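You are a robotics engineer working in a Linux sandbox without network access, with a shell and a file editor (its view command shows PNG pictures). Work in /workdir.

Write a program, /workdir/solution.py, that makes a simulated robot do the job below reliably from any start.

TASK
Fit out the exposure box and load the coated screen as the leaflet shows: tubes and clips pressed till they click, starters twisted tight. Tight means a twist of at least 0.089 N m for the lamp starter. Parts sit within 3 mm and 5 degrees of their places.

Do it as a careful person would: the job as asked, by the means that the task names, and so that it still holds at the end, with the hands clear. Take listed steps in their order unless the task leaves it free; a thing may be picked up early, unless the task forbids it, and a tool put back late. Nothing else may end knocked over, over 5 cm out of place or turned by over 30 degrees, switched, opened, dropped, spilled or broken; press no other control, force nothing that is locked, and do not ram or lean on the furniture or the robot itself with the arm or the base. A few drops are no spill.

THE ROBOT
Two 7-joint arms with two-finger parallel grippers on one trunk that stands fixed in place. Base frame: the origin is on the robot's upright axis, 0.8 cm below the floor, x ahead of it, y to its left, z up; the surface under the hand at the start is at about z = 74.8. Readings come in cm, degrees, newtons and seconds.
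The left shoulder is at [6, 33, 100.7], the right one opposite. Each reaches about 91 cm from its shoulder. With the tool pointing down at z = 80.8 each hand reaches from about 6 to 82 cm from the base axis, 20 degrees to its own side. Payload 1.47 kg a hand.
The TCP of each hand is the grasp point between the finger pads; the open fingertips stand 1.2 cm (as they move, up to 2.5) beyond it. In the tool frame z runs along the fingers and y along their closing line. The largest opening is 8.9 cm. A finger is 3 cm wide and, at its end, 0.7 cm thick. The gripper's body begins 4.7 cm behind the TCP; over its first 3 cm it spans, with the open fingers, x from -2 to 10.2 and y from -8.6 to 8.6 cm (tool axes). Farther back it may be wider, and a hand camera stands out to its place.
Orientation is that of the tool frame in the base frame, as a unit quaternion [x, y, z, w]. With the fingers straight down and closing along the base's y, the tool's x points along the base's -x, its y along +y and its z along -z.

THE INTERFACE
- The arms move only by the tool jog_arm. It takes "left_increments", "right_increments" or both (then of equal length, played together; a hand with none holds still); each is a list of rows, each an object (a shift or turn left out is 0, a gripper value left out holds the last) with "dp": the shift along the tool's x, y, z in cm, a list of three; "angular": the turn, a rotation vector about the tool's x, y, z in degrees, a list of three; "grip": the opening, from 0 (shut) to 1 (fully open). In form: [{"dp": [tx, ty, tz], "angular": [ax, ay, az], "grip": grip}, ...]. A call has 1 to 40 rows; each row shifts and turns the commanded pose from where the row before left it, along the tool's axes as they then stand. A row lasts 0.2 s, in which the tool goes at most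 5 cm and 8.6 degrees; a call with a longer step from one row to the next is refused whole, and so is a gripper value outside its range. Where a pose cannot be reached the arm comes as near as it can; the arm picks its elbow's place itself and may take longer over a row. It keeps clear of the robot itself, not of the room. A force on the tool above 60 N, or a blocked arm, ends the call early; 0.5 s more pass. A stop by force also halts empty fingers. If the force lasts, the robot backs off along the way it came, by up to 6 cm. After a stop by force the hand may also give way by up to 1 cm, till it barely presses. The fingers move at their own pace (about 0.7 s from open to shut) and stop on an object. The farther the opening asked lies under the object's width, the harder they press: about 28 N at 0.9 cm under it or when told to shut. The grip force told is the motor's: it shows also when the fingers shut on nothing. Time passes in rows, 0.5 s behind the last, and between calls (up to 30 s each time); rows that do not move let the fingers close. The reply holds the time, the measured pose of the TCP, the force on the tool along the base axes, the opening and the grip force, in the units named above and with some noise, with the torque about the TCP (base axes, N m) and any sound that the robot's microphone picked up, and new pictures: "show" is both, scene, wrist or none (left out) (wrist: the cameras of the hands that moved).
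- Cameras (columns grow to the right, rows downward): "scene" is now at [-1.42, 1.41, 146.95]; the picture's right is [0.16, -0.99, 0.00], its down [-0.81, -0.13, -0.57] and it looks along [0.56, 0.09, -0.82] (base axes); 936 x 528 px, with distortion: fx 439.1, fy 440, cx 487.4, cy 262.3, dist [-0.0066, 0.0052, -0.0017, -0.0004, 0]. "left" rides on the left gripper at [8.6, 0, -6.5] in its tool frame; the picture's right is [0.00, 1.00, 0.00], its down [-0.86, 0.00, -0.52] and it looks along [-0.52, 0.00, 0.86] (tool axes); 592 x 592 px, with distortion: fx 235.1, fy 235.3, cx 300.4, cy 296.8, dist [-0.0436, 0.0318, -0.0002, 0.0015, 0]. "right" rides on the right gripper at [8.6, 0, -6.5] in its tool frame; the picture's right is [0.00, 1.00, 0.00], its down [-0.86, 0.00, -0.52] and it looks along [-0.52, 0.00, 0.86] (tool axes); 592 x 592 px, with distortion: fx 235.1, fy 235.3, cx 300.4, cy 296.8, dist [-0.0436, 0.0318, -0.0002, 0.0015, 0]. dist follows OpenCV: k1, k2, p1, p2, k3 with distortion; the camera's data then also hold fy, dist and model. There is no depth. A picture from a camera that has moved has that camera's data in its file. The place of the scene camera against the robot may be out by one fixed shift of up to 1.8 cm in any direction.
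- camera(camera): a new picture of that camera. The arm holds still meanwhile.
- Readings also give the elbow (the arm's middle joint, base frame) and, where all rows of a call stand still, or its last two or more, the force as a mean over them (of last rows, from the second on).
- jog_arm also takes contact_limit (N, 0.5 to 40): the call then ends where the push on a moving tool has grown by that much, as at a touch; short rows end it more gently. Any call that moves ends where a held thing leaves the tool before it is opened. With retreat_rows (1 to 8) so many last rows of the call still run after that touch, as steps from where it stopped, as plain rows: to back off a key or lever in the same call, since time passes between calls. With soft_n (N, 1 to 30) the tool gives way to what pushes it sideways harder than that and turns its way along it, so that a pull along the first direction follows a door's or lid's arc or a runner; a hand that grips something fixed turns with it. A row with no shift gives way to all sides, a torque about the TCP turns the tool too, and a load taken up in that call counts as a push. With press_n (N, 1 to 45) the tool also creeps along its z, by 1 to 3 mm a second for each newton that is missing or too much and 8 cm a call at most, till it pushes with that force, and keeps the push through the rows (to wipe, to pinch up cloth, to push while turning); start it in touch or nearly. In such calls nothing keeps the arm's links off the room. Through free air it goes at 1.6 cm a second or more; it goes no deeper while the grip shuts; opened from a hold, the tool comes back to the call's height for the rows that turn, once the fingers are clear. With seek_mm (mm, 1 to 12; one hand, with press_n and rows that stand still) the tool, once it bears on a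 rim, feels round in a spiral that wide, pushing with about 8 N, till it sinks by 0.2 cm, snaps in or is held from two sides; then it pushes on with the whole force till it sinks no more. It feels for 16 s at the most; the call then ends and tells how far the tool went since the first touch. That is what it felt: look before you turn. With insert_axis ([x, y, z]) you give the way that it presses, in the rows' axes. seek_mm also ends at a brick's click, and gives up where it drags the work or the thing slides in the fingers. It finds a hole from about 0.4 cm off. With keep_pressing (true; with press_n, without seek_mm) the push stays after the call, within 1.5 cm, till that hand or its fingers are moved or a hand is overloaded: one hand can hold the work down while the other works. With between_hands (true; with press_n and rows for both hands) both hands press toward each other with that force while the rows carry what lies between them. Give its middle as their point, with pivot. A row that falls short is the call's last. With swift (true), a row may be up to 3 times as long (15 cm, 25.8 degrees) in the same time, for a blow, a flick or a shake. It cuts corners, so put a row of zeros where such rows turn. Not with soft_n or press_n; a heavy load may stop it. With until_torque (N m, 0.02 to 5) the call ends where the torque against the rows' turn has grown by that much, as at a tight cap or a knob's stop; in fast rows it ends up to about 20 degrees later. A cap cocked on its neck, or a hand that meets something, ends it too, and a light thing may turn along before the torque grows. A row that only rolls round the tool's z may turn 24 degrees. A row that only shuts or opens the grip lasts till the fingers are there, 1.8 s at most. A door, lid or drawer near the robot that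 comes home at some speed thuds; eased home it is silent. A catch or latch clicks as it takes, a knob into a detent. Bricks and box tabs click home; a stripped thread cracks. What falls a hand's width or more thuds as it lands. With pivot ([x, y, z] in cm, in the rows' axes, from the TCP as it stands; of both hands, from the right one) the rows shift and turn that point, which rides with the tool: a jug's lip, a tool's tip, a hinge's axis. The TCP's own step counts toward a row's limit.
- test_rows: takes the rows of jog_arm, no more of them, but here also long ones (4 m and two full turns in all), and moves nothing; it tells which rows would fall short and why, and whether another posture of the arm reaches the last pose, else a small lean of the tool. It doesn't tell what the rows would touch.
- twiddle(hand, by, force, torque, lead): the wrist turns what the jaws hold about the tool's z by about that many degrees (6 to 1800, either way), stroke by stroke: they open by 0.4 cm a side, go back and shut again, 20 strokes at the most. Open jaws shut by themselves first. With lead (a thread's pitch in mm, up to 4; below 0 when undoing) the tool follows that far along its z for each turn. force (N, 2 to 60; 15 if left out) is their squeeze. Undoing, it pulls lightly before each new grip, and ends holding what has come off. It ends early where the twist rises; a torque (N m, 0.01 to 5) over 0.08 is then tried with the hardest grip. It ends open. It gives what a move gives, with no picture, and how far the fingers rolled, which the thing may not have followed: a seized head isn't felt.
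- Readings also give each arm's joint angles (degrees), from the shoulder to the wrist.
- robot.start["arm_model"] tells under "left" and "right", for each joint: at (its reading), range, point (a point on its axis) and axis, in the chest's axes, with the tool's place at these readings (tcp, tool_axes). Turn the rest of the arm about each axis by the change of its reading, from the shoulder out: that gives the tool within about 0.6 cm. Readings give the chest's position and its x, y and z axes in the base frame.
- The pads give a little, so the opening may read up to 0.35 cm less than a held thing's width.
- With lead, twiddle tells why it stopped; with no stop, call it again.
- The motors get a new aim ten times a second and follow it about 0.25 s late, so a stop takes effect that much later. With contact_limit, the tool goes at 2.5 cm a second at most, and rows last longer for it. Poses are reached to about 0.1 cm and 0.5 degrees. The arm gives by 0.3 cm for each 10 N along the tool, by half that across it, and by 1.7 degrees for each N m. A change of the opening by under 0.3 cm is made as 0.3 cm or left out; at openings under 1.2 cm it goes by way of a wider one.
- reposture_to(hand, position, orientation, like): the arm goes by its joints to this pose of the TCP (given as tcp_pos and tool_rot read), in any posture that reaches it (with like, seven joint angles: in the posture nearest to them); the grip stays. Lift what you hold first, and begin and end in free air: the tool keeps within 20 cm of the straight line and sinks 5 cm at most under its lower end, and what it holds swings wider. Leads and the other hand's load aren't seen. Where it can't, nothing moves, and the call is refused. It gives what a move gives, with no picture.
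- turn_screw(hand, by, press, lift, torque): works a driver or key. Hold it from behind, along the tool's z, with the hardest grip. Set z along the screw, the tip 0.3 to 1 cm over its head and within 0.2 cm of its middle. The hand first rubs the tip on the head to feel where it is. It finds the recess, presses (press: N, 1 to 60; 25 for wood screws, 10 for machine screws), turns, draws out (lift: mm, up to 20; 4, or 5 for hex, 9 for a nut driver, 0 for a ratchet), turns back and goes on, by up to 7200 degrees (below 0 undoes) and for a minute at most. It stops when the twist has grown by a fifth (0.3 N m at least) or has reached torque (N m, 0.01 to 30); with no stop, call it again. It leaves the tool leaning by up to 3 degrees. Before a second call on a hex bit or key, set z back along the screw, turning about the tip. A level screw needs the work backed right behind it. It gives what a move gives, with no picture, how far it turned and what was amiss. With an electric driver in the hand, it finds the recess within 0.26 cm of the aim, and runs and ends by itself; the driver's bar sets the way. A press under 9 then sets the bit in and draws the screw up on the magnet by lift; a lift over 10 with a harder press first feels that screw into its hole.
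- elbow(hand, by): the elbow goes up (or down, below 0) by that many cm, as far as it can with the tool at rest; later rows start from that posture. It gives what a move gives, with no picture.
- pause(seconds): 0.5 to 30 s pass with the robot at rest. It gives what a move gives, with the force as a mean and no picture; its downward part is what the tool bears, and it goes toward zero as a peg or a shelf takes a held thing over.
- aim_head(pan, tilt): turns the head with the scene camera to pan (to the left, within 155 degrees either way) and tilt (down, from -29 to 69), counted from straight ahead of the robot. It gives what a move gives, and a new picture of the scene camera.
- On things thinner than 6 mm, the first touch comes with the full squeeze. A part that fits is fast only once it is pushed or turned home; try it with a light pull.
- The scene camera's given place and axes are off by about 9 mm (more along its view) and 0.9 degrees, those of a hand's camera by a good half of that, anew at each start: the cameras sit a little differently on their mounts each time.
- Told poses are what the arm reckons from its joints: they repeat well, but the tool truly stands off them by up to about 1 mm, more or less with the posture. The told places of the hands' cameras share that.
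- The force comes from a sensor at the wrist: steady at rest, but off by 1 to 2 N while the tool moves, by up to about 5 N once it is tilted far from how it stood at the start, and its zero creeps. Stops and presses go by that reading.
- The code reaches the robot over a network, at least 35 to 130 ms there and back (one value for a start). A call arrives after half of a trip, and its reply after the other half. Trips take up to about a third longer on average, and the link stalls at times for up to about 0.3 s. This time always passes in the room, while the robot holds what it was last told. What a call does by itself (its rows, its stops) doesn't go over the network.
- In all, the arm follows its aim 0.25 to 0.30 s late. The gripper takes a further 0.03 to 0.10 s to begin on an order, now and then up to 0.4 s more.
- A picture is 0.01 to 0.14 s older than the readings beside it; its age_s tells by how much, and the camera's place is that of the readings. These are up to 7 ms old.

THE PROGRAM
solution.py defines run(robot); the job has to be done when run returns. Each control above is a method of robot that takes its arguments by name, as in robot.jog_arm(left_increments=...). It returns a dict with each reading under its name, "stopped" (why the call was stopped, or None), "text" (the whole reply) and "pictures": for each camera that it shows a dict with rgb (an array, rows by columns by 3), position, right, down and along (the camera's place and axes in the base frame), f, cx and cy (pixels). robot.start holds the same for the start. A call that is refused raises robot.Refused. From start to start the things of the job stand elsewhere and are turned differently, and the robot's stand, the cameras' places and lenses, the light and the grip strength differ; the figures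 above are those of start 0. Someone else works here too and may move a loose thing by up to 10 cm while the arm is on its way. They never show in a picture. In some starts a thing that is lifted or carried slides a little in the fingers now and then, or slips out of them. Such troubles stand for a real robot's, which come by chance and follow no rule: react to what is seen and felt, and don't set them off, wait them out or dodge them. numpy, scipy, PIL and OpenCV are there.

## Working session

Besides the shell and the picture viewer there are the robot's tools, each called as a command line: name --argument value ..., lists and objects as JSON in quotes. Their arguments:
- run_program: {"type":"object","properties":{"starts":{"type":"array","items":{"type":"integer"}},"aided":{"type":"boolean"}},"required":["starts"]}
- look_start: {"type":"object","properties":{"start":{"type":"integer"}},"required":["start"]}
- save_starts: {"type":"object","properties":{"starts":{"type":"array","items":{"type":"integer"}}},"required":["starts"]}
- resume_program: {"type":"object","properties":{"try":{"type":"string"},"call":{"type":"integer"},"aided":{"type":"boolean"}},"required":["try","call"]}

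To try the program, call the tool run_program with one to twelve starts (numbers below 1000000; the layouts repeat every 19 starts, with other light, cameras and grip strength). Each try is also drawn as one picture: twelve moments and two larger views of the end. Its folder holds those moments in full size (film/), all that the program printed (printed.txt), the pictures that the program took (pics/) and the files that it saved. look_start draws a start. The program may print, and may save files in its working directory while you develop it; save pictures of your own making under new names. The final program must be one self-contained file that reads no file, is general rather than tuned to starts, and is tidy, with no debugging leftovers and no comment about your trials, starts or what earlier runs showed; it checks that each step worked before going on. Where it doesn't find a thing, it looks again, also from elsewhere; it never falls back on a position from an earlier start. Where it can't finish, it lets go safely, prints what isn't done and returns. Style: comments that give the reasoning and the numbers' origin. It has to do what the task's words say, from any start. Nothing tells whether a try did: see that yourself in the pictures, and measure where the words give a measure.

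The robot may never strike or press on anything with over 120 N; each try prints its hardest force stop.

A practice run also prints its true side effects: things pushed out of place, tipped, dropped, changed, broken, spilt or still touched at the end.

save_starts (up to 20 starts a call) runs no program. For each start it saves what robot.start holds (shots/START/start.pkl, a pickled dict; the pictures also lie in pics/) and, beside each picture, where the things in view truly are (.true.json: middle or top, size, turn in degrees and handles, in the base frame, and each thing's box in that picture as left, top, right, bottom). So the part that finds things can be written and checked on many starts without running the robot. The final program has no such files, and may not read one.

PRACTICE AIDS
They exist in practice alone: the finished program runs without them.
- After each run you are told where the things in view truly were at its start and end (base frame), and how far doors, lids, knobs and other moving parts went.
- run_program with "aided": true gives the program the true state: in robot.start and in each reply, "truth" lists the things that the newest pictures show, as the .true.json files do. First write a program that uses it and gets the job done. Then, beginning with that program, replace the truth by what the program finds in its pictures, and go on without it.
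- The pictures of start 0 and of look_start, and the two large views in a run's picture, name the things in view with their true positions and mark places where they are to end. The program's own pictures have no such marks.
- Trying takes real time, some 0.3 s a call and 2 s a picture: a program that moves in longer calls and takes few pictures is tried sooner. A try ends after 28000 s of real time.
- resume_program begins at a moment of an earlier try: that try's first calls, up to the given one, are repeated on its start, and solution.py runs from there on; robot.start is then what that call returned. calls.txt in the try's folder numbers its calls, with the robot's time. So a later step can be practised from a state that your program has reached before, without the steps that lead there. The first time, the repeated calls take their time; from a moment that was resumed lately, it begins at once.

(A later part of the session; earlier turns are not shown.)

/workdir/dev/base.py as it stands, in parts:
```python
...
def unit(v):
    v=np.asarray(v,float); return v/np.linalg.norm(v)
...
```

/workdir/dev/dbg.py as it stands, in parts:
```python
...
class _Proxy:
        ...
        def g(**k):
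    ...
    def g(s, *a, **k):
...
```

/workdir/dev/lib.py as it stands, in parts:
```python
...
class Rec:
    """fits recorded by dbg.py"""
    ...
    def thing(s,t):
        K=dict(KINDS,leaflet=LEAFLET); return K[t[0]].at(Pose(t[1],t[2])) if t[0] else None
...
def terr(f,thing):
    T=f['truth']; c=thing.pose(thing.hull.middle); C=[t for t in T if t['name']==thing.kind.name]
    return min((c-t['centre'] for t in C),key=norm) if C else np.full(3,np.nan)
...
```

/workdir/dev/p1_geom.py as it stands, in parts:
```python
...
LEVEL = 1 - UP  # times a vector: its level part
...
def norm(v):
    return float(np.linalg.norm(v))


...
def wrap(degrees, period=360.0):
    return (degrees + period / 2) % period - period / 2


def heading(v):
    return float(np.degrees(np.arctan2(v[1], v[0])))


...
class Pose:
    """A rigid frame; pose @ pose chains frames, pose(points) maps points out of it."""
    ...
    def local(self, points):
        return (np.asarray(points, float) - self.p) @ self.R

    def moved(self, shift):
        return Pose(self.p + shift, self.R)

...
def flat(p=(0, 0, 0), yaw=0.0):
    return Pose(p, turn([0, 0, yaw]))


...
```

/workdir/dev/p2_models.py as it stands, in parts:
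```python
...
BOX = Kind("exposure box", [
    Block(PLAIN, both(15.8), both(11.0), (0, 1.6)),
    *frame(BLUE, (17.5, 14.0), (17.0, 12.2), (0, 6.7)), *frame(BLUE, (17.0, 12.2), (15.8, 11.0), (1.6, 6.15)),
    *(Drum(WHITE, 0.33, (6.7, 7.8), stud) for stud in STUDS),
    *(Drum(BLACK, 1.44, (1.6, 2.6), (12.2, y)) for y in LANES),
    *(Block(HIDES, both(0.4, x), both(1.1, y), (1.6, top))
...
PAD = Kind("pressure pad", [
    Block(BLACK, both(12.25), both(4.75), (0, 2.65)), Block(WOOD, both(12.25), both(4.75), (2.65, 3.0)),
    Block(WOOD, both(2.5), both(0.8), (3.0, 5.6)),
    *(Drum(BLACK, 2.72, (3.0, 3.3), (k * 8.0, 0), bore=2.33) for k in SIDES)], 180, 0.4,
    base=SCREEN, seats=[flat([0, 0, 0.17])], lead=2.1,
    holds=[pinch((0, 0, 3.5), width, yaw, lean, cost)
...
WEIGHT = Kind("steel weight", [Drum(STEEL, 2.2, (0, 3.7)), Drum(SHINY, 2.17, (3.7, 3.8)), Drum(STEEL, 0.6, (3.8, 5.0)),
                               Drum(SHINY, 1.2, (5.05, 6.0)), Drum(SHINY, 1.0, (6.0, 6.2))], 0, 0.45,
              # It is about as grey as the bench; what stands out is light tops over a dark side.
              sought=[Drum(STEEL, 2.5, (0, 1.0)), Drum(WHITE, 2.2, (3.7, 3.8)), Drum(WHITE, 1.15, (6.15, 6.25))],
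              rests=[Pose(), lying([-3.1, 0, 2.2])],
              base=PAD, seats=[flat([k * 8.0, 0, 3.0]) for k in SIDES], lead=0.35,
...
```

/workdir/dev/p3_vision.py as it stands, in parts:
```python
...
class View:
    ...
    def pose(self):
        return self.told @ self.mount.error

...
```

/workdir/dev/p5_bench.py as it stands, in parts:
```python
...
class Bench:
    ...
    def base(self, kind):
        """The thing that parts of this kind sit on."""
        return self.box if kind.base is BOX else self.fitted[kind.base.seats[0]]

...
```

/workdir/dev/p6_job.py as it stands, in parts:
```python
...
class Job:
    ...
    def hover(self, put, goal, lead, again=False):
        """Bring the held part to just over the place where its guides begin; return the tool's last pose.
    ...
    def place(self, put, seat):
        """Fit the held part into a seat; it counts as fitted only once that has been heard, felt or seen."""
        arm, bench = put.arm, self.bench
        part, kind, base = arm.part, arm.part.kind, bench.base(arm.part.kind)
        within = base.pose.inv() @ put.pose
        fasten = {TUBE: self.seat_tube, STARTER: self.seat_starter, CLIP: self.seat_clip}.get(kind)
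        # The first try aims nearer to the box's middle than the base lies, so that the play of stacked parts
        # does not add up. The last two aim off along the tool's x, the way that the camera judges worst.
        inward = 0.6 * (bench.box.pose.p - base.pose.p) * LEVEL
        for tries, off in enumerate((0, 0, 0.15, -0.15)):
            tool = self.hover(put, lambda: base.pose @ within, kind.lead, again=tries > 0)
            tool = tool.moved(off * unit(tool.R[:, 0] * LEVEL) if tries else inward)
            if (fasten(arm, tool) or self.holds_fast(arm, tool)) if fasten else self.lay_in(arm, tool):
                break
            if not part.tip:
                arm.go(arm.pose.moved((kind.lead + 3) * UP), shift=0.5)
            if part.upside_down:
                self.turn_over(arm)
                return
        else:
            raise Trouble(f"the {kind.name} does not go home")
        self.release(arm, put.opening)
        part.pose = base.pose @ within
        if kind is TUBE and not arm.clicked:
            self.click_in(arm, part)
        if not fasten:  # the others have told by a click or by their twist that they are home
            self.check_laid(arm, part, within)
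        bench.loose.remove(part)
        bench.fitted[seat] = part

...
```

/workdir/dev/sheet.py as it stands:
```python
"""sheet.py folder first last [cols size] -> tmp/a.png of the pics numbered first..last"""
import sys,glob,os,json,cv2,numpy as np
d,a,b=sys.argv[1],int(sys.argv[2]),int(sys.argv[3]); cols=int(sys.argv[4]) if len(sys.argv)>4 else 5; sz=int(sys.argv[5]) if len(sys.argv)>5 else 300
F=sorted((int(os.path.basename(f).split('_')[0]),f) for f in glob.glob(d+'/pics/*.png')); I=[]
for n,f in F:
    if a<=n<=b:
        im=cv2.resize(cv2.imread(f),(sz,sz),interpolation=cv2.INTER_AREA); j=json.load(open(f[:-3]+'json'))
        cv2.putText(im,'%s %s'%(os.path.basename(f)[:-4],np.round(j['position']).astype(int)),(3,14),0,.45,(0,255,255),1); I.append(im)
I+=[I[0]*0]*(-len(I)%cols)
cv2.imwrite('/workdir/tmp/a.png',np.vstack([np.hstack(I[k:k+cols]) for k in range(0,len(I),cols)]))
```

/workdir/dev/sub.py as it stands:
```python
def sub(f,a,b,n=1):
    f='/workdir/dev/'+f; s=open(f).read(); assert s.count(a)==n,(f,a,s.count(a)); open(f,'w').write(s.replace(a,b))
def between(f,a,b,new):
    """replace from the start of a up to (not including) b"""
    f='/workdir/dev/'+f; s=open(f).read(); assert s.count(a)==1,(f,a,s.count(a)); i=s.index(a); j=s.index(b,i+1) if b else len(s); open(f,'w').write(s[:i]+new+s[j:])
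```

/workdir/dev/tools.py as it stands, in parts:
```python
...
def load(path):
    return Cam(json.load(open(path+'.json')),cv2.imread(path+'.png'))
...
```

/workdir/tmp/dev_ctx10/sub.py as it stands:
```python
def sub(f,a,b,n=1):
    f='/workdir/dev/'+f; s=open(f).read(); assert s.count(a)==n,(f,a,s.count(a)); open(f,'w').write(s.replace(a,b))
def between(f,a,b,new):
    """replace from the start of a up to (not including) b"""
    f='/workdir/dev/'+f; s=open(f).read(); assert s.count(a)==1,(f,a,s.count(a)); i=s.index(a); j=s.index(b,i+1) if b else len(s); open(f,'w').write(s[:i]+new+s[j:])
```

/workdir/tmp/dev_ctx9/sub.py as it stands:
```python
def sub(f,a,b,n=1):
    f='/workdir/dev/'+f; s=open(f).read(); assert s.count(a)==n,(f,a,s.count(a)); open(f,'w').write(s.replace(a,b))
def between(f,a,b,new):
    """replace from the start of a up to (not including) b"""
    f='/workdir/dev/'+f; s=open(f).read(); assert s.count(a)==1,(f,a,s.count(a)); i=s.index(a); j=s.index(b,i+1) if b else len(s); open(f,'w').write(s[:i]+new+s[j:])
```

View /workdir/runs/048_start135/film.png

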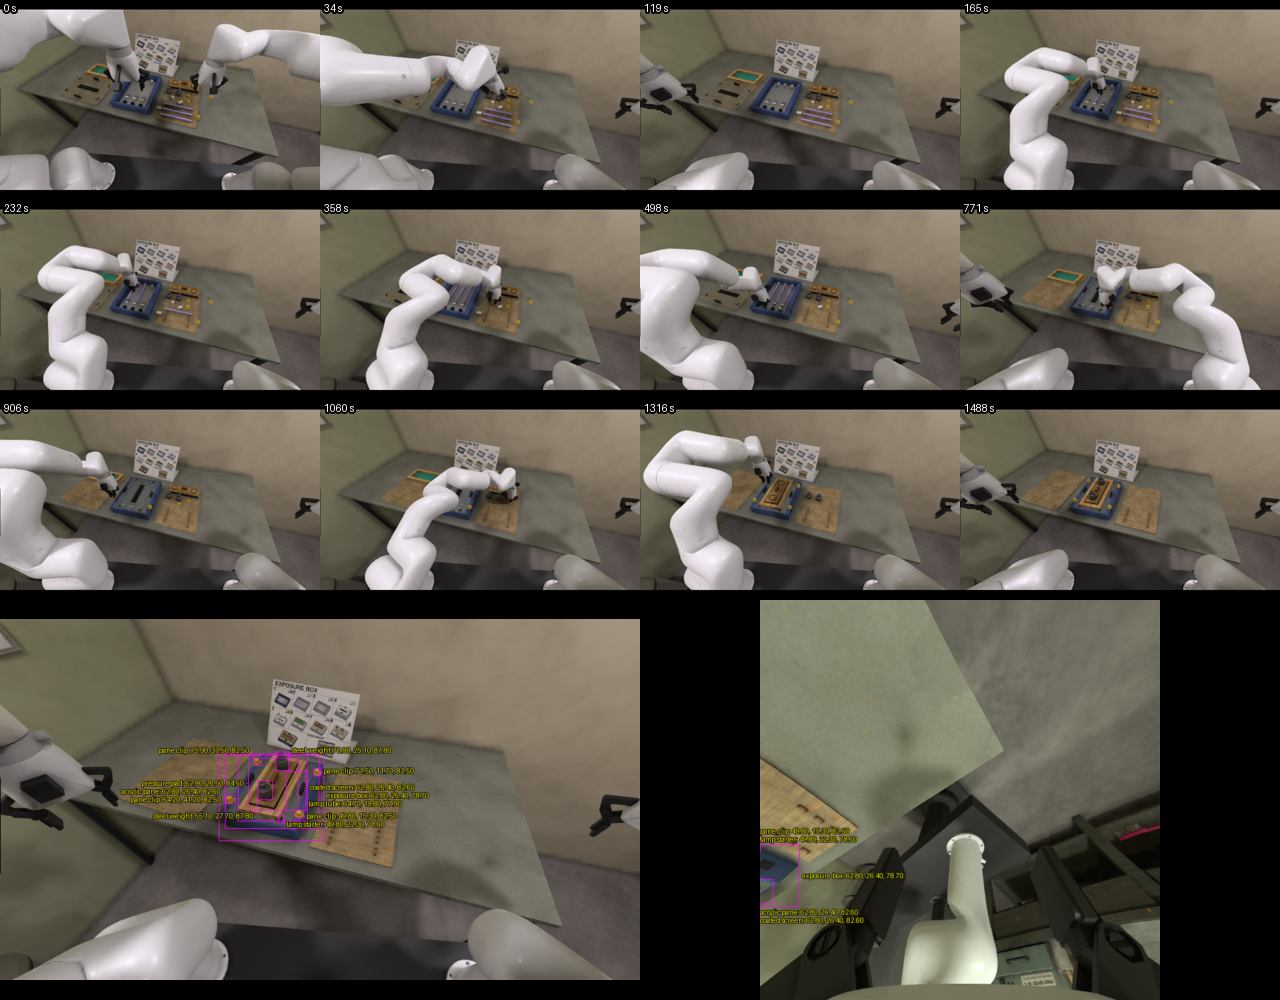

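```bash
cd /workdir && cat dev/ends.py; python3 dev/ends.py 039 041 042 043 | cut -c1-200; python3 - <<'EOF'
import json
print(json.load(open('/workdir/shots/3/pics/000_scene.true.json'))['things'][0])
EOF
```

```text
import sys,glob,pickle,numpy as np
np.set_printoptions(precision=2,suppress=True,linewidth=200,floatmode='fixed',sign=' ')
A=[]
for d in sorted(sum((glob.glob(f'/workdir/data/{r}_start*') for r in sys.argv[1:]),[])):
    try: F=pickle.load(open(d+'/fits.pkl','rb'))
    except Exception: continue
    T=F[-1]['truth']; T=T.get('things',[]) if isinstance(T,dict) else T
    g=lambda n:np.array([t['centre'] for t in T if t['name']==n])
    b=[t for t in T if t['name']=='exposure box'][0]; c=np.vstack([g('exposure box'),*( [g('pane clip')] if len(g('pane clip'))==4 and np.abs(g('pane clip').mean(0)-g('exposure box'))[0,:2].max()<.15 else [])]).mean(0)[:2]
    a=np.radians(b['yaw']); R=np.array([[np.cos(a),-np.sin(a)],[np.sin(a),np.cos(a)]])
    try: o=[(g(n)[0,:2]-c)@R for n in ('acrylic pane','coated screen','pressure pad')]+[(g('steel weight').mean(0)[:2]-c)@R]
    except Exception: continue
    if np.abs(o).max()<1: A.append(o); print(d[-12:],*o,np.linalg.norm(o,axis=1))
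A=np.array(A); print(A.std(0), np.percentile(np.linalg.norm(A,axis=2),[50,90,100],axis=0))
/039_start67 [ 0.02 -0.00] [ 0.02 -0.00] [ 0.11 -0.11] [ 0.12 -0.01] [ 0.02  0.02  0.16  0.12]
/039_start68 [ 0.04  0.01] [ 0.07  0.11] [-0.03  0.13] [ 0.10  0.05] [ 0.04  0.13  0.13  0.11]
/039_start69 [ 0.00  0.00] [ 0.11 -0.08] [ 0.08  0.11] [-0.04 -0.06] [ 0.00  0.14  0.14  0.07]
/039_start70 [-0.04 -0.03] [-0.05  0.07] [-0.05  0.07] [-0.11  0.11] [ 0.04  0.09  0.09  0.16]
/039_start71 [-0.02 -0.04] [-0.12 -0.03] [-0.03 -0.14] [-0.02  0.01] [ 0.04  0.13  0.14  0.02]
/039_start72 [ 0.02  0.02] [ 0.01  0.12] [ 0.12  0.03] [ 0.06  0.12] [ 0.03  0.12  0.12  0.14]
/039_start73 [ 0.01 -0.10] [ 0.01 -0.10] [ 0.01 -0.10] [ 0.00 -0.05] [ 0.10  0.10  0.10  0.05]
/039_start74 [ 0.07  0.02] [ 0.10  0.12] [ 0.07  0.02] [ 0.12  0.01] [ 0.07  0.15  0.07  0.12]
/039_start75 [-0.10  0.01] [ 0.01  0.10] [ 0.10 -0.01] [ 0.06  0.10] [ 0.10  0.10  0.10  0.11]
/039_start76 [-0.03  0.10] [-0.02 -0.00] [-0.01 -0.10] [-0.01 -0.05] [ 0.10  0.02  0.10  0.05]
/039_start77 [-0.04 -0.06] [-0.04  0.04] [-0.04  0.04] [ 0.06  0.09] [ 0.07  0.06  0.06  0.11]
/039_start78 [ 0.04 -0.01] [ 0.06 -0.11] [ 0.14  0.00] [ 0.21 -0.09] [ 0.04  0.13  0.14  0.22]
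/041_start79 [-0.08  0.12] [-0.08  0.12] [-0.13 -0.01] [-0.13 -0.01] [ 0.14  0.14  0.13  0.13]
/041_start80 [-0.12 -0.09] [-0.03 -0.07] [ 0.07 -0.05] [ 0.11  0.01] [ 0.15  0.07  0.08  0.11]
/041_start81 [ 0.09  0.04] [ 0.02 -0.08] [ 0.02 -0.08] [-0.04 -0.04] [ 0.10  0.08  0.08  0.06]
/041_start82 [-0.01 -0.08] [-0.02  0.02] [-0.02  0.02] [ 0.08  0.03] [ 0.08  0.03  0.03  0.08]
/041_start83 [-0.06 -0.00] [-0.16 -0.00] [-0.06 -0.00] [-0.06  0.15] [ 0.06  0.16  0.06  0.16]
/041_start84 [-0.04 -0.10] [-0.14 -0.00] [-0.04 -0.00] [-0.04  0.05] [ 0.11  0.14  0.04  0.06]
/041_start85 [-0.02  0.01] [-0.09  0.13] [-0.09  0.13] [ 0.02  0.15] [ 0.02  0.16  0.16  0.15]
/041_start86 [ 0.02 -0.00] [ 0.02 -0.00] [ 0.02 -0.00] [ 0.08  0.09] [ 0.02  0.02  0.02  0.12]
/041_start87 [-0.03  0.07] [-0.17  0.03] [-0.03  0.07] [-0.02  0.18] [ 0.07  0.17  0.07  0.18]
/041_start88 [ 0.08  0.13] [-0.00  0.02] [-0.09 -0.09] [-0.19 -0.11] [ 0.16  0.02  0.13  0.22]
/041_start89 [ 0.00  0.00] [ 0.00  0.00] [ 0.08  0.11] [ 0.00  0.30] [ 0.00  0.00  0.14  0.30]
/041_start90 [-0.00 -0.02] [-0.09  0.09] [-0.10 -0.01] [-0.00 -0.02] [ 0.02  0.13  0.10  0.02]
/042_start59 [ 0.10  0.02] [ 0.10  0.02] [ 0.00  0.00] [-0.05 -0.01] [ 0.10  0.10  0.00  0.05]
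/042_start61 [ 0.08  0.12] [ 0.08  0.12] [ 0.08  0.12] [ 0.12  0.18] [ 0.14  0.14  0.14  0.21]
/042_start71 [-0.11 -0.09] [-0.10  0.01] [-0.10  0.01] [-0.14  0.07] [ 0.14  0.10  0.10  0.16]
/042_start79 [ 0.04 -0.09] [ 0.00  0.00] [-0.05 -0.13] [-0.12 -0.11] [ 0.10  0.00  0.14  0.16]
/042_start81 [ 0.00  0.00] [-0.10 -0.02] [-0.05 -0.22] [-0.15 -0.24] [ 0.00  0.10  0.22  0.28]
/042_start82 [-0.01  0.10] [-0.01  0.20] [-0.01  0.20] [-0.06  0.25] [ 0.10  0.20  0.20  0.25]
/042_start87 [-0.10  0.02] [-0.10  0.02] [ 0.02  0.10] [ 0.02  0.10] [ 0.10  0.10  0.10  0.10]
/042_start97 [ 0.10  0.02] [ 0.02 -0.10] [ 0.05 -0.30] [-0.01 -0.25] [ 0.10  0.10  0.30  0.25]
043_start100 [ 0.12 -0.09] [ 0.00 -0.02] [ 0.00 -0.02] [-0.09 -0.04] [ 0.16  0.02  0.02  0.10]
043_start101 [ 0.11 -0.07] [ 0.20  0.03] [ 0.10  0.03] [ 0.04  0.07] [ 0.13  0.20  0.10  0.09]
043_start102 [ 0.06  0.06] [ 0.06 -0.04] [-0.04  0.06] [ 0.06  0.11] [ 0.08  0.07  0.07  0.13]
043_start103 [-0.10 -0.00] [-0.00  0.10] [ 0.00  0.00] [-0.05  0.05] [ 0.10  0.10  0.00  0.07]
/043_start91 [-0.10 -0.09] [-0.00  0.02] [-0.00  0.02] [ 0.15  0.03] [ 0.13  0.02  0.02  0.15]
/043_start92 [-0.10 -0.04] [-0.10 -0.04] [-0.10  0.06] [-0.05  0.01] [ 0.11  0.11  0.12  0.05]
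/043_start93 [-0.01  0.02] [-0.14 -0.04] [-0.14 -0.04] [ 0.01 -0.09] [ 0.03  0.14  0.14  0.09]
/043_start94 [-0.04 -0.08] [-0.04  0.02] [ 0.06  0.02] [ 0.11  0.01] [ 0.09  0.04  0.06  0.11]
/043_start95 [ 0.01  0.08] [ 0.02 -0.02] [ 0.02 -0.02] [ 0.07  0.04] [ 0.08  0.03  0.03  0.08]
/043_start96 [-0.06 -0.06] [-0.16  0.04] [ 0.04  0.14] [-0.01  0.14] [ 0.08  0.16  0.15  0.14]
/043_start98 [ 0.05  0.04] [ 0.05  0.04] [-0.00 -0.09] [-0.14 -0.04] [ 0.06  0.06  0.09  0.14]
/043_start99 [-0.05 -0.03] [ 0.04 -0.01] [ 0.02  0.09] [ 0.07  0.10] [ 0.06  0.04  0.09  0.12]
[[ 0.06  0.06]
 [ 0.08  0.07]
 [ 0.07  0.10]
 [ 0.09  0.11]] [[ 0.08  0.10  0.10  0.12]
 [ 0.14  0.16  0.15  0.22]
 [ 0.16  0.20  0.30  0.30]]
{'name': 'exposure box', 'centre': [62.5, 14.6, 77.5], 'size': [35.0, 28.0, 7.8], 'yaw': 156.0, 'tilt': 0, 'foot_top_z': [73.6, 81.4], 'box': [336, 193, 492, 317]}
```

```bash
cd /workdir && cat dev/bias.py; cat dev/dbg.py | head -70; grep -n -A22 "pick steel" data/043_start91/log.txt | cut -c1-190 | head -50
```

```text
"""mean errors in level tool axes, per kind: last locate, last in-hand, box at that time, laid check"""
import sys; sys.path.insert(0,'/workdir/dev')
from lib import *
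D=collections.defaultdict(list)
for d in sorted(sum((glob.glob(f'/workdir/data/{a}_start*') for a in sys.argv[1:]),[])):
    R=Rec(d); F=[f for f in R.fits if f['views']]
    for i,f in enumerate(F[:-1]):
        t=R.thing(f['thing']); 
        if abs(np.linalg.det(t.pose.R)-1)>1e-4: break
        tool=Pose(*f['views'][-1][4][0][1:]); A=flat(yaw=heading(tool.R[:,0])).R; res=t.at(Pose(*f['result'][:2])); g=F[i+1]
        e=terr(f,res)@A
        if not norm(e)<0.5: continue
        if f['who'] in('locate','measure') and len(f['views'])==2 and g['n']!=f['n'] and f['views'][-1][1]<8: D[t.kind.name,'1 locate'].append(e)
        if f['who']=='measure_grasp' and g['who']=='follow_box':
            if len(g['views'])==1: D[t.kind.name,'2 prior'].append(terr(f,t)@A)
            else:
                b=R.thing(g['thing']).at(Pose(*g['result'][:2])); D[t.kind.name,'3 hand'].append(e); D[t.kind.name,'4 box'].append(terr(g,b)@A); D[t.kind.name,'5 box-hand'].append(terr(g,b)@A-e)
        if f['who']=='lies_at' and len(f['views'])==2:
            D[t.kind.name,'6 seen off'].append((res.pose.p-t.pose.p)@A)
            B=[x for x in f['truth'] if x['name']=='exposure box'][0]
            if t.kind is not WEIGHT: D[t.kind.name,'7 true off box'].append((res.pose(res.hull.middle)-terr(f,res)-B['centre'])@A*[1,1,0])
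for k in sorted(D): print('%-14s %-14s %2d'%(*k,len(D[k])),np.nanmean(D[k],0),np.nanstd(D[k],0))


# ======================= DEV logging wrapper =======================
import time as _time, pickle as _pickle, traceback as _tb
np.set_printoptions(linewidth=200, precision=2, suppress=True)
_S = dict(n=0, t=0.0, truth=[], depth=0, log=None, pic=0, job=None)
def L(*a):
    if _S['log'] is None: _S['log'] = open('log.txt', 'w')
    print('[%d %.0f p%d]' % (_S['n'], _S['t'], _S['pic']) + ' ' * (1 + _S['depth']), *a, file=_S['log'], flush=True)
class _Proxy:
    def __init__(s, r): s._r = r; s.start = r.start; s.Refused = r.Refused
    def __getattr__(s, name):
        f = getattr(s._r, name)
        def g(**k):
            try: r = f(**k)
            except s._r.Refused as e:
                _S['n'] += 1; L('REFUSED', name, str(e)[:300]); raise
            _S['n'] += 1; _S['t'] = r.get('time_s', 0)
            if _S['t'] > 2600: raise RuntimeError('dev time cap')
            if r.get('truth'): _S['truth'] = r['truth']
            if r.get('pictures'): _S['pic'] += 1
            if r.get('stopped'): L('STOPPED', name, r['stopped'].split(':',1)[-1][:70])
            m = re.findall('heard[^\n]*', r['text'])
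            if m: L(*m)
            t = [l for l in r['text'].split('\n') if l and not re.match('(left|right|time|chest|head|stopped|heard|picture)', l) or 'short' in l or 'first touch' in l]
            if t: L('TEXT', ' | '.join(t)[:300])
            if 'seek_mm' in k: L('seek:', [l for l in r['text'].split('\n') if not re.match('(left_|right_|time|chest|head|.* joints allow)', l)])
            return r
        return g
def _true(part):
    T = _S['truth']; T = T.get('things', []) if isinstance(T, dict) else T
    c = part.pose(part.hull.middle); C = [t for t in T if t['name'] == part.kind.name and 'centre' in t]
    if not C: return ''
    t = min(C, key=lambda t: norm(vec(*t['centre']) - c))
    return 'err %s' % (c - t['centre']) + (' tilt %s' % t['tilt'] if t.get('tilt') else '')
def _d(x):
    if isinstance(x, Arm): return x.side
    if isinstance(x, Thing): return '%s@%s' % (x.kind.name if x.kind else '?', x.pose.p)
    if isinstance(x, Kind): return x.name
    if isinstance(x, Pose): return 'P%s' % x.p
    if isinstance(x, Option): return 'opt(%s c%.1f lean%.0f op%.1f %s)' % (x.arm.side, x.cost, angle_between((x.pose @ x.hold.tool).axis, -UP), x.opening, x.pose.p)
    if isinstance(x, (int, float, bool, np.floating, np.bool_)): return '%.2f' % x
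    return ''
def _wrap(cls, name, after=None):
    f = getattr(cls, name)
    def g(s, *a, **k):
        L(name, *[_d(x) for x in a]); _S['depth'] += 1
        try:
            r = f(s, *a, **k)
            if after: L('=>', after(s, r, *a))
            return r
        except Trouble as e:
            if not getattr(e, 'told', 0): L('TROUBLE', e); e.told = 1
            raise
        finally: _S['depth'] -= 1
    setattr(cls, name, g)
for _n in 'drag unwind survey look_again hand_over place set_down turn_over empty_hands feel_for_hole'.split():
    if hasattr(Job, _n): _wrap(Job, _n)
for _n in 'seat_tube seat_clip seat_starter lay_in'.split():
    _wrap(Job, _n, lambda s, r, arm, tool, *a: '%s off %s F %s M %s ' % (r, arm.pose.p - tool.p, arm.push, arm.moment) + ' '.join(s.__dict__.pop('twists', [])))
_wrap(Job, 'calibrate', lambda s, r, arm, *a: '%s %s box %s %.1f %s' % (arm.mount.error.p, turn_of(arm.mount.error.R), s.bench.box.pose.p, s.bench.box.pose.yaw, _true(s.bench.box)))
_wrap(Job, 'close_on', lambda s, r, arm, *a: 'w %.2f F %s j %s' % (arm.width, arm.push, arm.joints.round()))
_wrap(Job, 'push_home', lambda s, r, arm, tool: '%s off %s F %s' % (r, arm.pose.p - tool.p, arm.push)); _wrap(Job, 'click_in'); _wrap(Job, 'check_laid'); _wrap(Job, 'inspect'); _wrap(Job, 'wind_back'); _wrap(Job, 'holds_fast', lambda s, r, *a: r); _wrap(Job, 'tip_up', lambda s, r, arm, *a: 'tip %.0f F %s M %s w %.2f' % (arm.part.tip, arm.push, arm.moment, arm.width)); _wrap(Job, 'tip', lambda s, r, arm, *a: 'F %s M %s w %.2f' % (arm.push, arm.moment, arm.width))
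_wrap(Arm, 'press', lambda s, r, *a: '%.2f F %s click %s' % (r, s.push, s.clicked))
_wrap(Arm, 'reposture'); _wrap(Job, 'pick', lambda s, r, part, take, put: '%s WEIGHT %s %.1f w %.2f' % (r, part.kind.name, part.weight, take.arm.width))
_wrap(Bench, 'review', lambda s, r, *a: ' '.join(p.kind.name.split()[1][:3] + str(p.pose.p.round(1)) for p in s.loose))
_fit, _find = fit, Bench.find
def fit(thing, views, *a, **k):
    pose, share = _fit(thing, views, *a, **k)
    if not _S.get('quiet'): L('fit', thing.kind.name, len(views), 'step', thing.pose.step_to(pose), 'share %.2f' % share, _true(thing.at(pose)))
513:[759 1193 p85]  pick steel weight@[ 61.23 -22.25  73.94] opt(right c0.0 lean0 op4.0 [ 61.23 -22.25  73.94]) opt(right c0.0 lean0 op4.0 [51.02 12.63 83.12])
514-[761 1200 p86]   fit steel weight 1 step [-0.03 -0.02 -0.01  0.2  -0.36  0.  ] share 0.55 err [-0.02 -0.08  0.14]
515-[764 1203 p87]   fit steel weight 1 step [-0.01  0.04 -0.02 -0.03 -0.26 -0.  ] share 0.50 err [-0.05 -0.04  0.12]
516-[764 1203 p87]   fit steel weight 2 step [ 0.02 -0.05 -0.12 -0.12 -1.41  0.01] share 0.60 err [-0.1  -0.09 -0.  ]
517-[764 1203 p87]   fit steel weight 2 step [-0.01  0.01  0.1   0.   -0.    0.  ] share 0.54 err [-0.07 -0.08  0.1 ]
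518-[772 1211 p87]   close_on right steel weight@[ 61.13 -22.28  73.9 ] 
519-[773 1213 p87]    => w 2.37 F [ 0.   0.4 -0. ] j [  9.  29.   2. 106.  -1.  46.  -3.]
520-[774 1214 p87]   => True WEIGHT steel weight 5.1 w 2.37
521-[774 1214 p87]  place opt(right c0.0 lean0 op4.0 [51.02 12.63 83.12]) P[8. 0. 3.]
522-[776 1220 p88]   in hand steel weight step [ 0. -0. -0.] [ 0. -0.  0.] share 0.42 was err [-0.13 -0.1   0.13] now err [-0.13 -0.1   0.13]
523-[776 1220 p88]   fit exposure box 1 step [-0.    0.    0.01  0.   -0.    0.04] share 0.78 err [-0.07 -0.01  0.06]
524-[778 1223 p89]   in hand steel weight step [ 0. -0.  0.] [-0. -0. -0.] share 0.24 was err [-0.06 -0.01  0.06] now err [-0.06 -0.01  0.06]
525-[778 1223 p89]   fit exposure box 2 step [ 0.01  0.01  0.    0.   -0.   -0.04] share 0.77 err [-0.07 -0.01  0.06]
526-[782 1227 p89]   lay_in right P[51.03 12.6  89.91]
527-[782 1227 p89]    press P[51.03 12.6  89.91] 6.60
528-[788 1234 p89]     => 0.04 F [1.37 1.41 7.5 ] click False
529-[788 1234 p89]    => True off [ 0.01 -0.04  0.04] F [1.37 1.41 7.5 ] M [-0.03  0.06 -0.  ] 
530-[791 1238 p89]   check_laid right steel weight@[51.03 12.64 83.13] P[ 8. -0.  3.]
531-[794 1241 p91]    fit exposure box 2 step [ 0.01  0.05 -0.02 -0.   -0.    0.06] share 0.74 err [-0.06  0.04  0.05]
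532-[794 1241 p91]    fit pressure pad 2 step [ 0.06 -0.    0.    0.   -0.   -0.06] share 0.80 err [-0.03 -0.01  0.12]
533-[794 1241 p91]    fit steel weight 2 step [-0.03 -0.   -0.03  0.41  0.12  0.  ] share 0.46 err [-0.24 -0.04 -0.01]
534-[794 1241 p91]    fit steel weight 2 step [ 0.03 -0.07 -0.1  -0.23  0.34  0.05] share 0.39 err [-0.16  0.19  0.18]
535-[794 1241 p91]    fit steel weight 2 step [ 0.11 -0.04 -0.07 -0.08  0.56  0.05] share 0.39 err [-0.3   0.08  0.21]
--
540:[794 1241 p91]  pick steel weight@[66.02 -9.63 73.62] opt(left c1.1 lean11 op4.0 [66.02 -9.63 73.62]) opt(left c1.0 lean12 op4.0 [67.06 11.7  83.12])
541-[797 1258 p92]   fit steel weight 1 step [-0.08  0.   -0.01  0.01 -0.06  0.04] share 0.51 err [-0.04  0.01 -0.03] tilt 10
542-[800 1262 p93]   fit steel weight 1 step [ 0.03 -0.03 -0.01  0.14  0.07 -0.05] share 0.47 err [-0.   -0.03 -0.04] tilt 10
543-[800 1262 p93]   fit steel weight 2 step [ 0.16  0.14 -0.24  1.96 -3.51  0.6 ] share 0.61 err [-0.03  0.01 -0.27] tilt 10
544-[808 1270 p93]   close_on left steel weight@[66.14 -9.52 73.37] 
545-[809 1271 p93]    => w 2.37 F [-0.01  0.1   0.71] j [37. 54. -0. 67. -8. 47. 70.]
546-[810 1272 p93]   => True WEIGHT steel weight 4.9 w 2.37
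547-[810 1272 p93]  place opt(left c1.0 lean12 op4.0 [67.06 11.7  83.12]) P[-8.  0.  3.]
548-[812 1276 p94]   in hand steel weight step [-0.  0.  0.] [-0. -0. -0.] share 0.19 was err [-0.07  0.   -0.18] tilt 4 now err [-0.07  0.   -0.18] tilt 4
549-[812 1276 p94]   fit exposure box 1 step [ 0.01 -0.06 -0.   -0.    0.   -0.06] share 0.73 err [-0.05 -0.02  0.04]
550-[814 1279 p95]   in hand steel weight step [ 0. -0. -0.] [-0.  0.  0.] share 0.14 was err [-0.03  0.07 -0.23] tilt 4 now err [-0.03  0.07 -0.23] tilt 4
551-[814 1279 p95]   fit exposure box 2 step [-0.    0.   -0.01 -0.    0.   -0.  ] share 0.72 err [-0.05 -0.01  0.03]
552-[818 1284 p95]   lay_in left P[67.06 11.61 90.13]
553-[818 1284 p95]    press P[67.06 11.61 90.13] 6.39
554-[825 1292 p95]     => -0.17 F [-1.39  0.32  7.69] click False
555-[825 1292 p95]    => True off [-0.06 -0.03 -0.17] F [-1.39  0.32  7.69] M [-0.   -0.09 -0.02] 
556-[828 1297 p95]   check_laid left steel weight@[67.06 11.64 83.1 ] P[-8.  0.  3.]
557-[831 1301 p97]    fit exposure box 2 step [ 0.    0.01 -0.   -0.    0.   -0.02] share 0.70 err [-0.05 -0.    0.03]
558-[831 1301 p97]    fit pressure pad 2 step [ 0.   -0.01  0.    0.    0.   -0.05] share 0.63 err [-0.02  0.04  0.1 ]
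559-[831 1301 p97]    fit steel weight 2 step [ 0.01 -0.07 -0.06  0.05 -0.1  -0.  ] share 0.53 err [-0.13  0.06 -0.06]
560-[831 1301 p97]    fit steel weight 2 step [-0.01 -0.2  -0.06  0.7   0.27  0.04] share 0.35 err [-0.13  0.16  0.21]
561-[831 1301 p97]    fit steel weight 2 step [ 0.15 -0.09 -0.01  0.77  0.06 -0.09] share 0.39 err [-0.21  0.13  0.25]
562-[831 1301 p97]    fit steel weight 2 step [ 0.12  0.03 -0.08  0.04  0.5  -0.04] share 0.33 err [-0.21  0.02  0.19]
```

```bash
cd /workdir && OMP_NUM_THREADS=1 python3 dev/bias.py 039 041 043 | grep -E "weight|pad|screen|acryl"; cat > tmp/wb.py <<'EOF'
"""where each weight truly ends against the box, and against the pad, in the level axes of the placing tool"""
import sys; sys.path.insert(0,'/workdir/dev')
from lib import *
O=[]
for d in sorted(sum((glob.glob(f'/workdir/data/{a}_start*') for a in ('039','041','043')),[])):
    R=Rec(d); seen=set()
    for f in R.fits:
        if f['thing'][0]=='steel weight' and len(f['views'])==2 and f['who'] in('lies_at','<listcomp>') and f['n'] not in seen:
            seen.add(f['n']); T=f['truth']; t=R.thing(f['thing']); g=lambda n:np.array([x['centre'] for x in T if x['name']==n])
            if not len(g('pressure pad')) or not len(g('exposure box')): continue
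            box=[o for o in map(R.thing,f['others']) if o and o.kind is BOX][0]; pad=[o for o in map(R.thing,f['others']) if o and o.kind is PAD][0]
            tool=Pose(*f['views'][0][4][0][1:]); A=flat(yaw=heading(tool.R[:,0])).R
            w=t.pose(t.hull.middle)-terr(f,t); k=np.sign(box.pose.local(w)[0]); kp=np.sign(pad.pose.local(w)[0])
            O.append(np.r_[((w-g('exposure box')[0]-8*k*box.pose.R[:,0])@A)[:2],((w-g('pressure pad')[0]-8*kp*pad.pose.R[:,0])@A)[:2],((g('pressure pad')[0]-g('exposure box')[0])@A)[:2],wrap(pad.pose.yaw-box.pose.yaw,180)])
O=np.array(O); print(len(O),'w-box  w-pad  pad-box  pad yaw'); print(O.mean(0)); print(O.std(0)); print(np.sort(np.linalg.norm(O[:,:2],axis=1))[-12:],np.sort(np.linalg.norm(O[:,2:4],axis=1))[-8:])
EOF
OMP_NUM_THREADS=1 python3 tmp/wb.py
```

```text
acrylic pane   1 locate       32 [-0.01  0.02  0.03] [0.05 0.05 0.07]
acrylic pane   2 prior        39 [-0.03  0.    0.06] [0.05 0.04 0.18]
acrylic pane   3 hand         37 [-0.03  0.01  0.03] [0.06 0.05 0.08]
acrylic pane   4 box          37 [-0.01  0.   -0.02] [0.07 0.05 0.06]
acrylic pane   5 box-hand     37 [ 0.02 -0.01 -0.05] [0.06 0.04 0.05]
acrylic pane   6 seen off     37 [ 0.02 -0.02  0.02] [0.07 0.07 0.03]
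acrylic pane   7 true off box 37 [ 0.03 -0.02  0.  ] [0.07 0.07 0.  ]
coated screen  1 locate       40 [ 0.  0. -0.] [0.07 0.06 0.08]
coated screen  2 prior        38 [0.02 0.01 0.15] [0.06 0.05 0.27]
coated screen  3 hand         39 [ 0.   -0.01  0.01] [0.1  0.05 0.1 ]
coated screen  4 box          39 [ 0.   -0.01  0.  ] [0.06 0.06 0.07]
coated screen  5 box-hand     39 [ 0.    0.   -0.01] [0.1  0.05 0.1 ]
coated screen  6 seen off     38 [-0.   -0.01 -0.02] [0.07 0.08 0.03]
coated screen  7 true off box 38 [0.   0.01 0.  ] [0.09 0.07 0.  ]
pressure pad   1 locate       15 [-0.01 -0.01 -0.  ] [0.06 0.06 0.08]
pressure pad   2 prior        37 [-0.02  0.01  0.01] [0.06 0.06 0.1 ]
pressure pad   3 hand         37 [-0.    0.01  0.03] [0.06 0.05 0.1 ]
pressure pad   4 box          37 [-0.02  0.01 -0.03] [0.06 0.07 0.07]
pressure pad   5 box-hand     37 [-0.01 -0.   -0.05] [0.05 0.04 0.08]
pressure pad   6 seen off     37 [ 0.   -0.01  0.03] [0.07 0.06 0.02]
pressure pad   7 true off box 37 [ 0.   -0.02  0.  ] [0.07 0.07 0.  ]
steel weight   1 locate       66 [-0.06  0.02 -0.  ] [0.06 0.07 0.08]
steel weight   2 prior        72 [-0.06  0.   -0.01] [0.06 0.04 0.09]
steel weight   3 hand         72 [-0.06  0.02 -0.  ] [0.07 0.05 0.09]
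steel weight   4 box          72 [-0.03 -0.   -0.01] [0.06 0.07 0.06]
steel weight   5 box-hand     72 [ 0.04 -0.02 -0.01] [0.08 0.06 0.1 ]
steel weight   6 seen off     216 [ 0.04  0.01 -0.06] [0.07 0.09 0.05]
72 w-box  w-pad  pad-box  pad yaw
[ 0.09 -0.03  0.07 -0.02  0.02 -0.01 -0.01]
[0.1  0.08 0.08 0.07 0.07 0.07 0.33]
[0.22 0.22 0.22 0.22 0.23 0.23 0.24 0.24 0.26 0.27 0.36 0.53] [0.18 0.18 0.19 0.19 0.2  0.2  0.28 0.31]
```

```bash
cd /workdir/dev && python3 - <<'EOF'
from sub import *
sub('p6_job.py','''        inward = 0.6 * (bench.box.pose.p - base.pose.p) * LEVEL
        for tries, off in enumerate((0, 0, 0.15, -0.15)):
            tool = self.hover(put, lambda: base.pose @ within, kind.lead, again=tries > 0)
            tool = tool.moved(off * unit(tool.R[:, 0] * LEVEL) if tries else inward)
''','''        inward = 0.6 * (bench.box.pose.p - base.pose.p) * LEVEL
        bias = 0.07 if kind is WEIGHT else 0  # by so much a weight is nearer to the hand's camera than it looks
        for tries, off in enumerate((0, 0, 0.15, -0.15)):
            tool = self.hover(put, lambda: base.pose @ within, kind.lead, again=tries > 0)
            tool = tool.moved((off - bias) * unit(tool.R[:, 0] * LEVEL) + inward * (tries == 0))
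''',1)
EOF
cd /workdir; ls data/048_start135/pics | grep png | sort -n | sed 's/.png//; s/_left/L/; s/_right/R/' | tr '\n' ' '
```

```text
000L 000R 000_scene 004_scene 007L 010L 012L 015L 018L 021L 023L 028R 033R 036R 039R 041R 044R 046R 051L 054L 068L 071L 119L 122L 133L 135L 182L 185L 197L 199L 225L 228L 241L 243L 279R 282R 294R 306L 309L 340R 343R 347R 350R 362R 374L 376L 410L 413L 426L 430L 432L 458L 460L 463R 466R 477R 479R 507L 510L 513R 516R 519R 522L 525L 538L 540L 555L 558L 571L 573L 600R 603R 605R 608L 611L 624L 626L 651L 654L 667L 669L 695L 698L 714L 717L 726L 729L 731L 760L 762L 764L 767L 780L 782L 806L 808L 810L 812L 814L 817L 820L 832L 834L 858L 860L 862L 865L 878L 880L 891L 893L 895L 898L 910L 912L 926L 929L 931L 933L 936L 
```

```bash
cd /workdir && python3 dev/sheet.py data/048_start135 500 540 5 290
```

```text
(no output)
```

View /workdir/tmp/a.png

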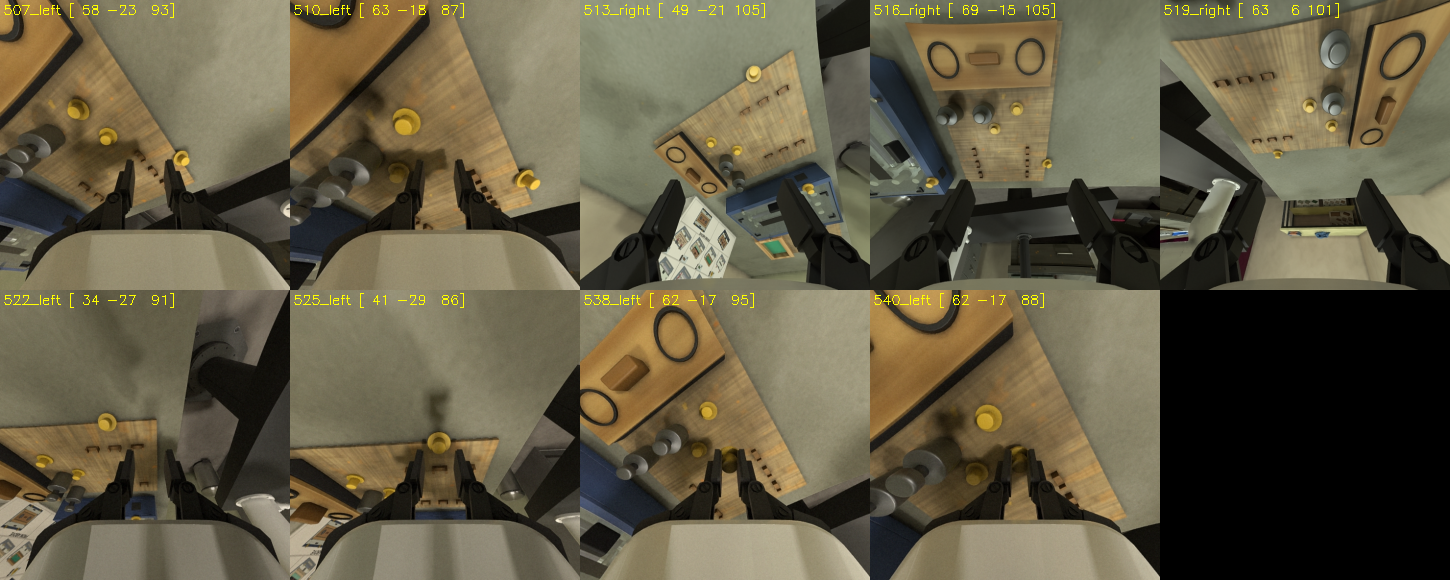

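```bash
cd /workdir && python3 dev/sheet.py data/048_start135 550 660 5 290
```

```text
(no output)
```

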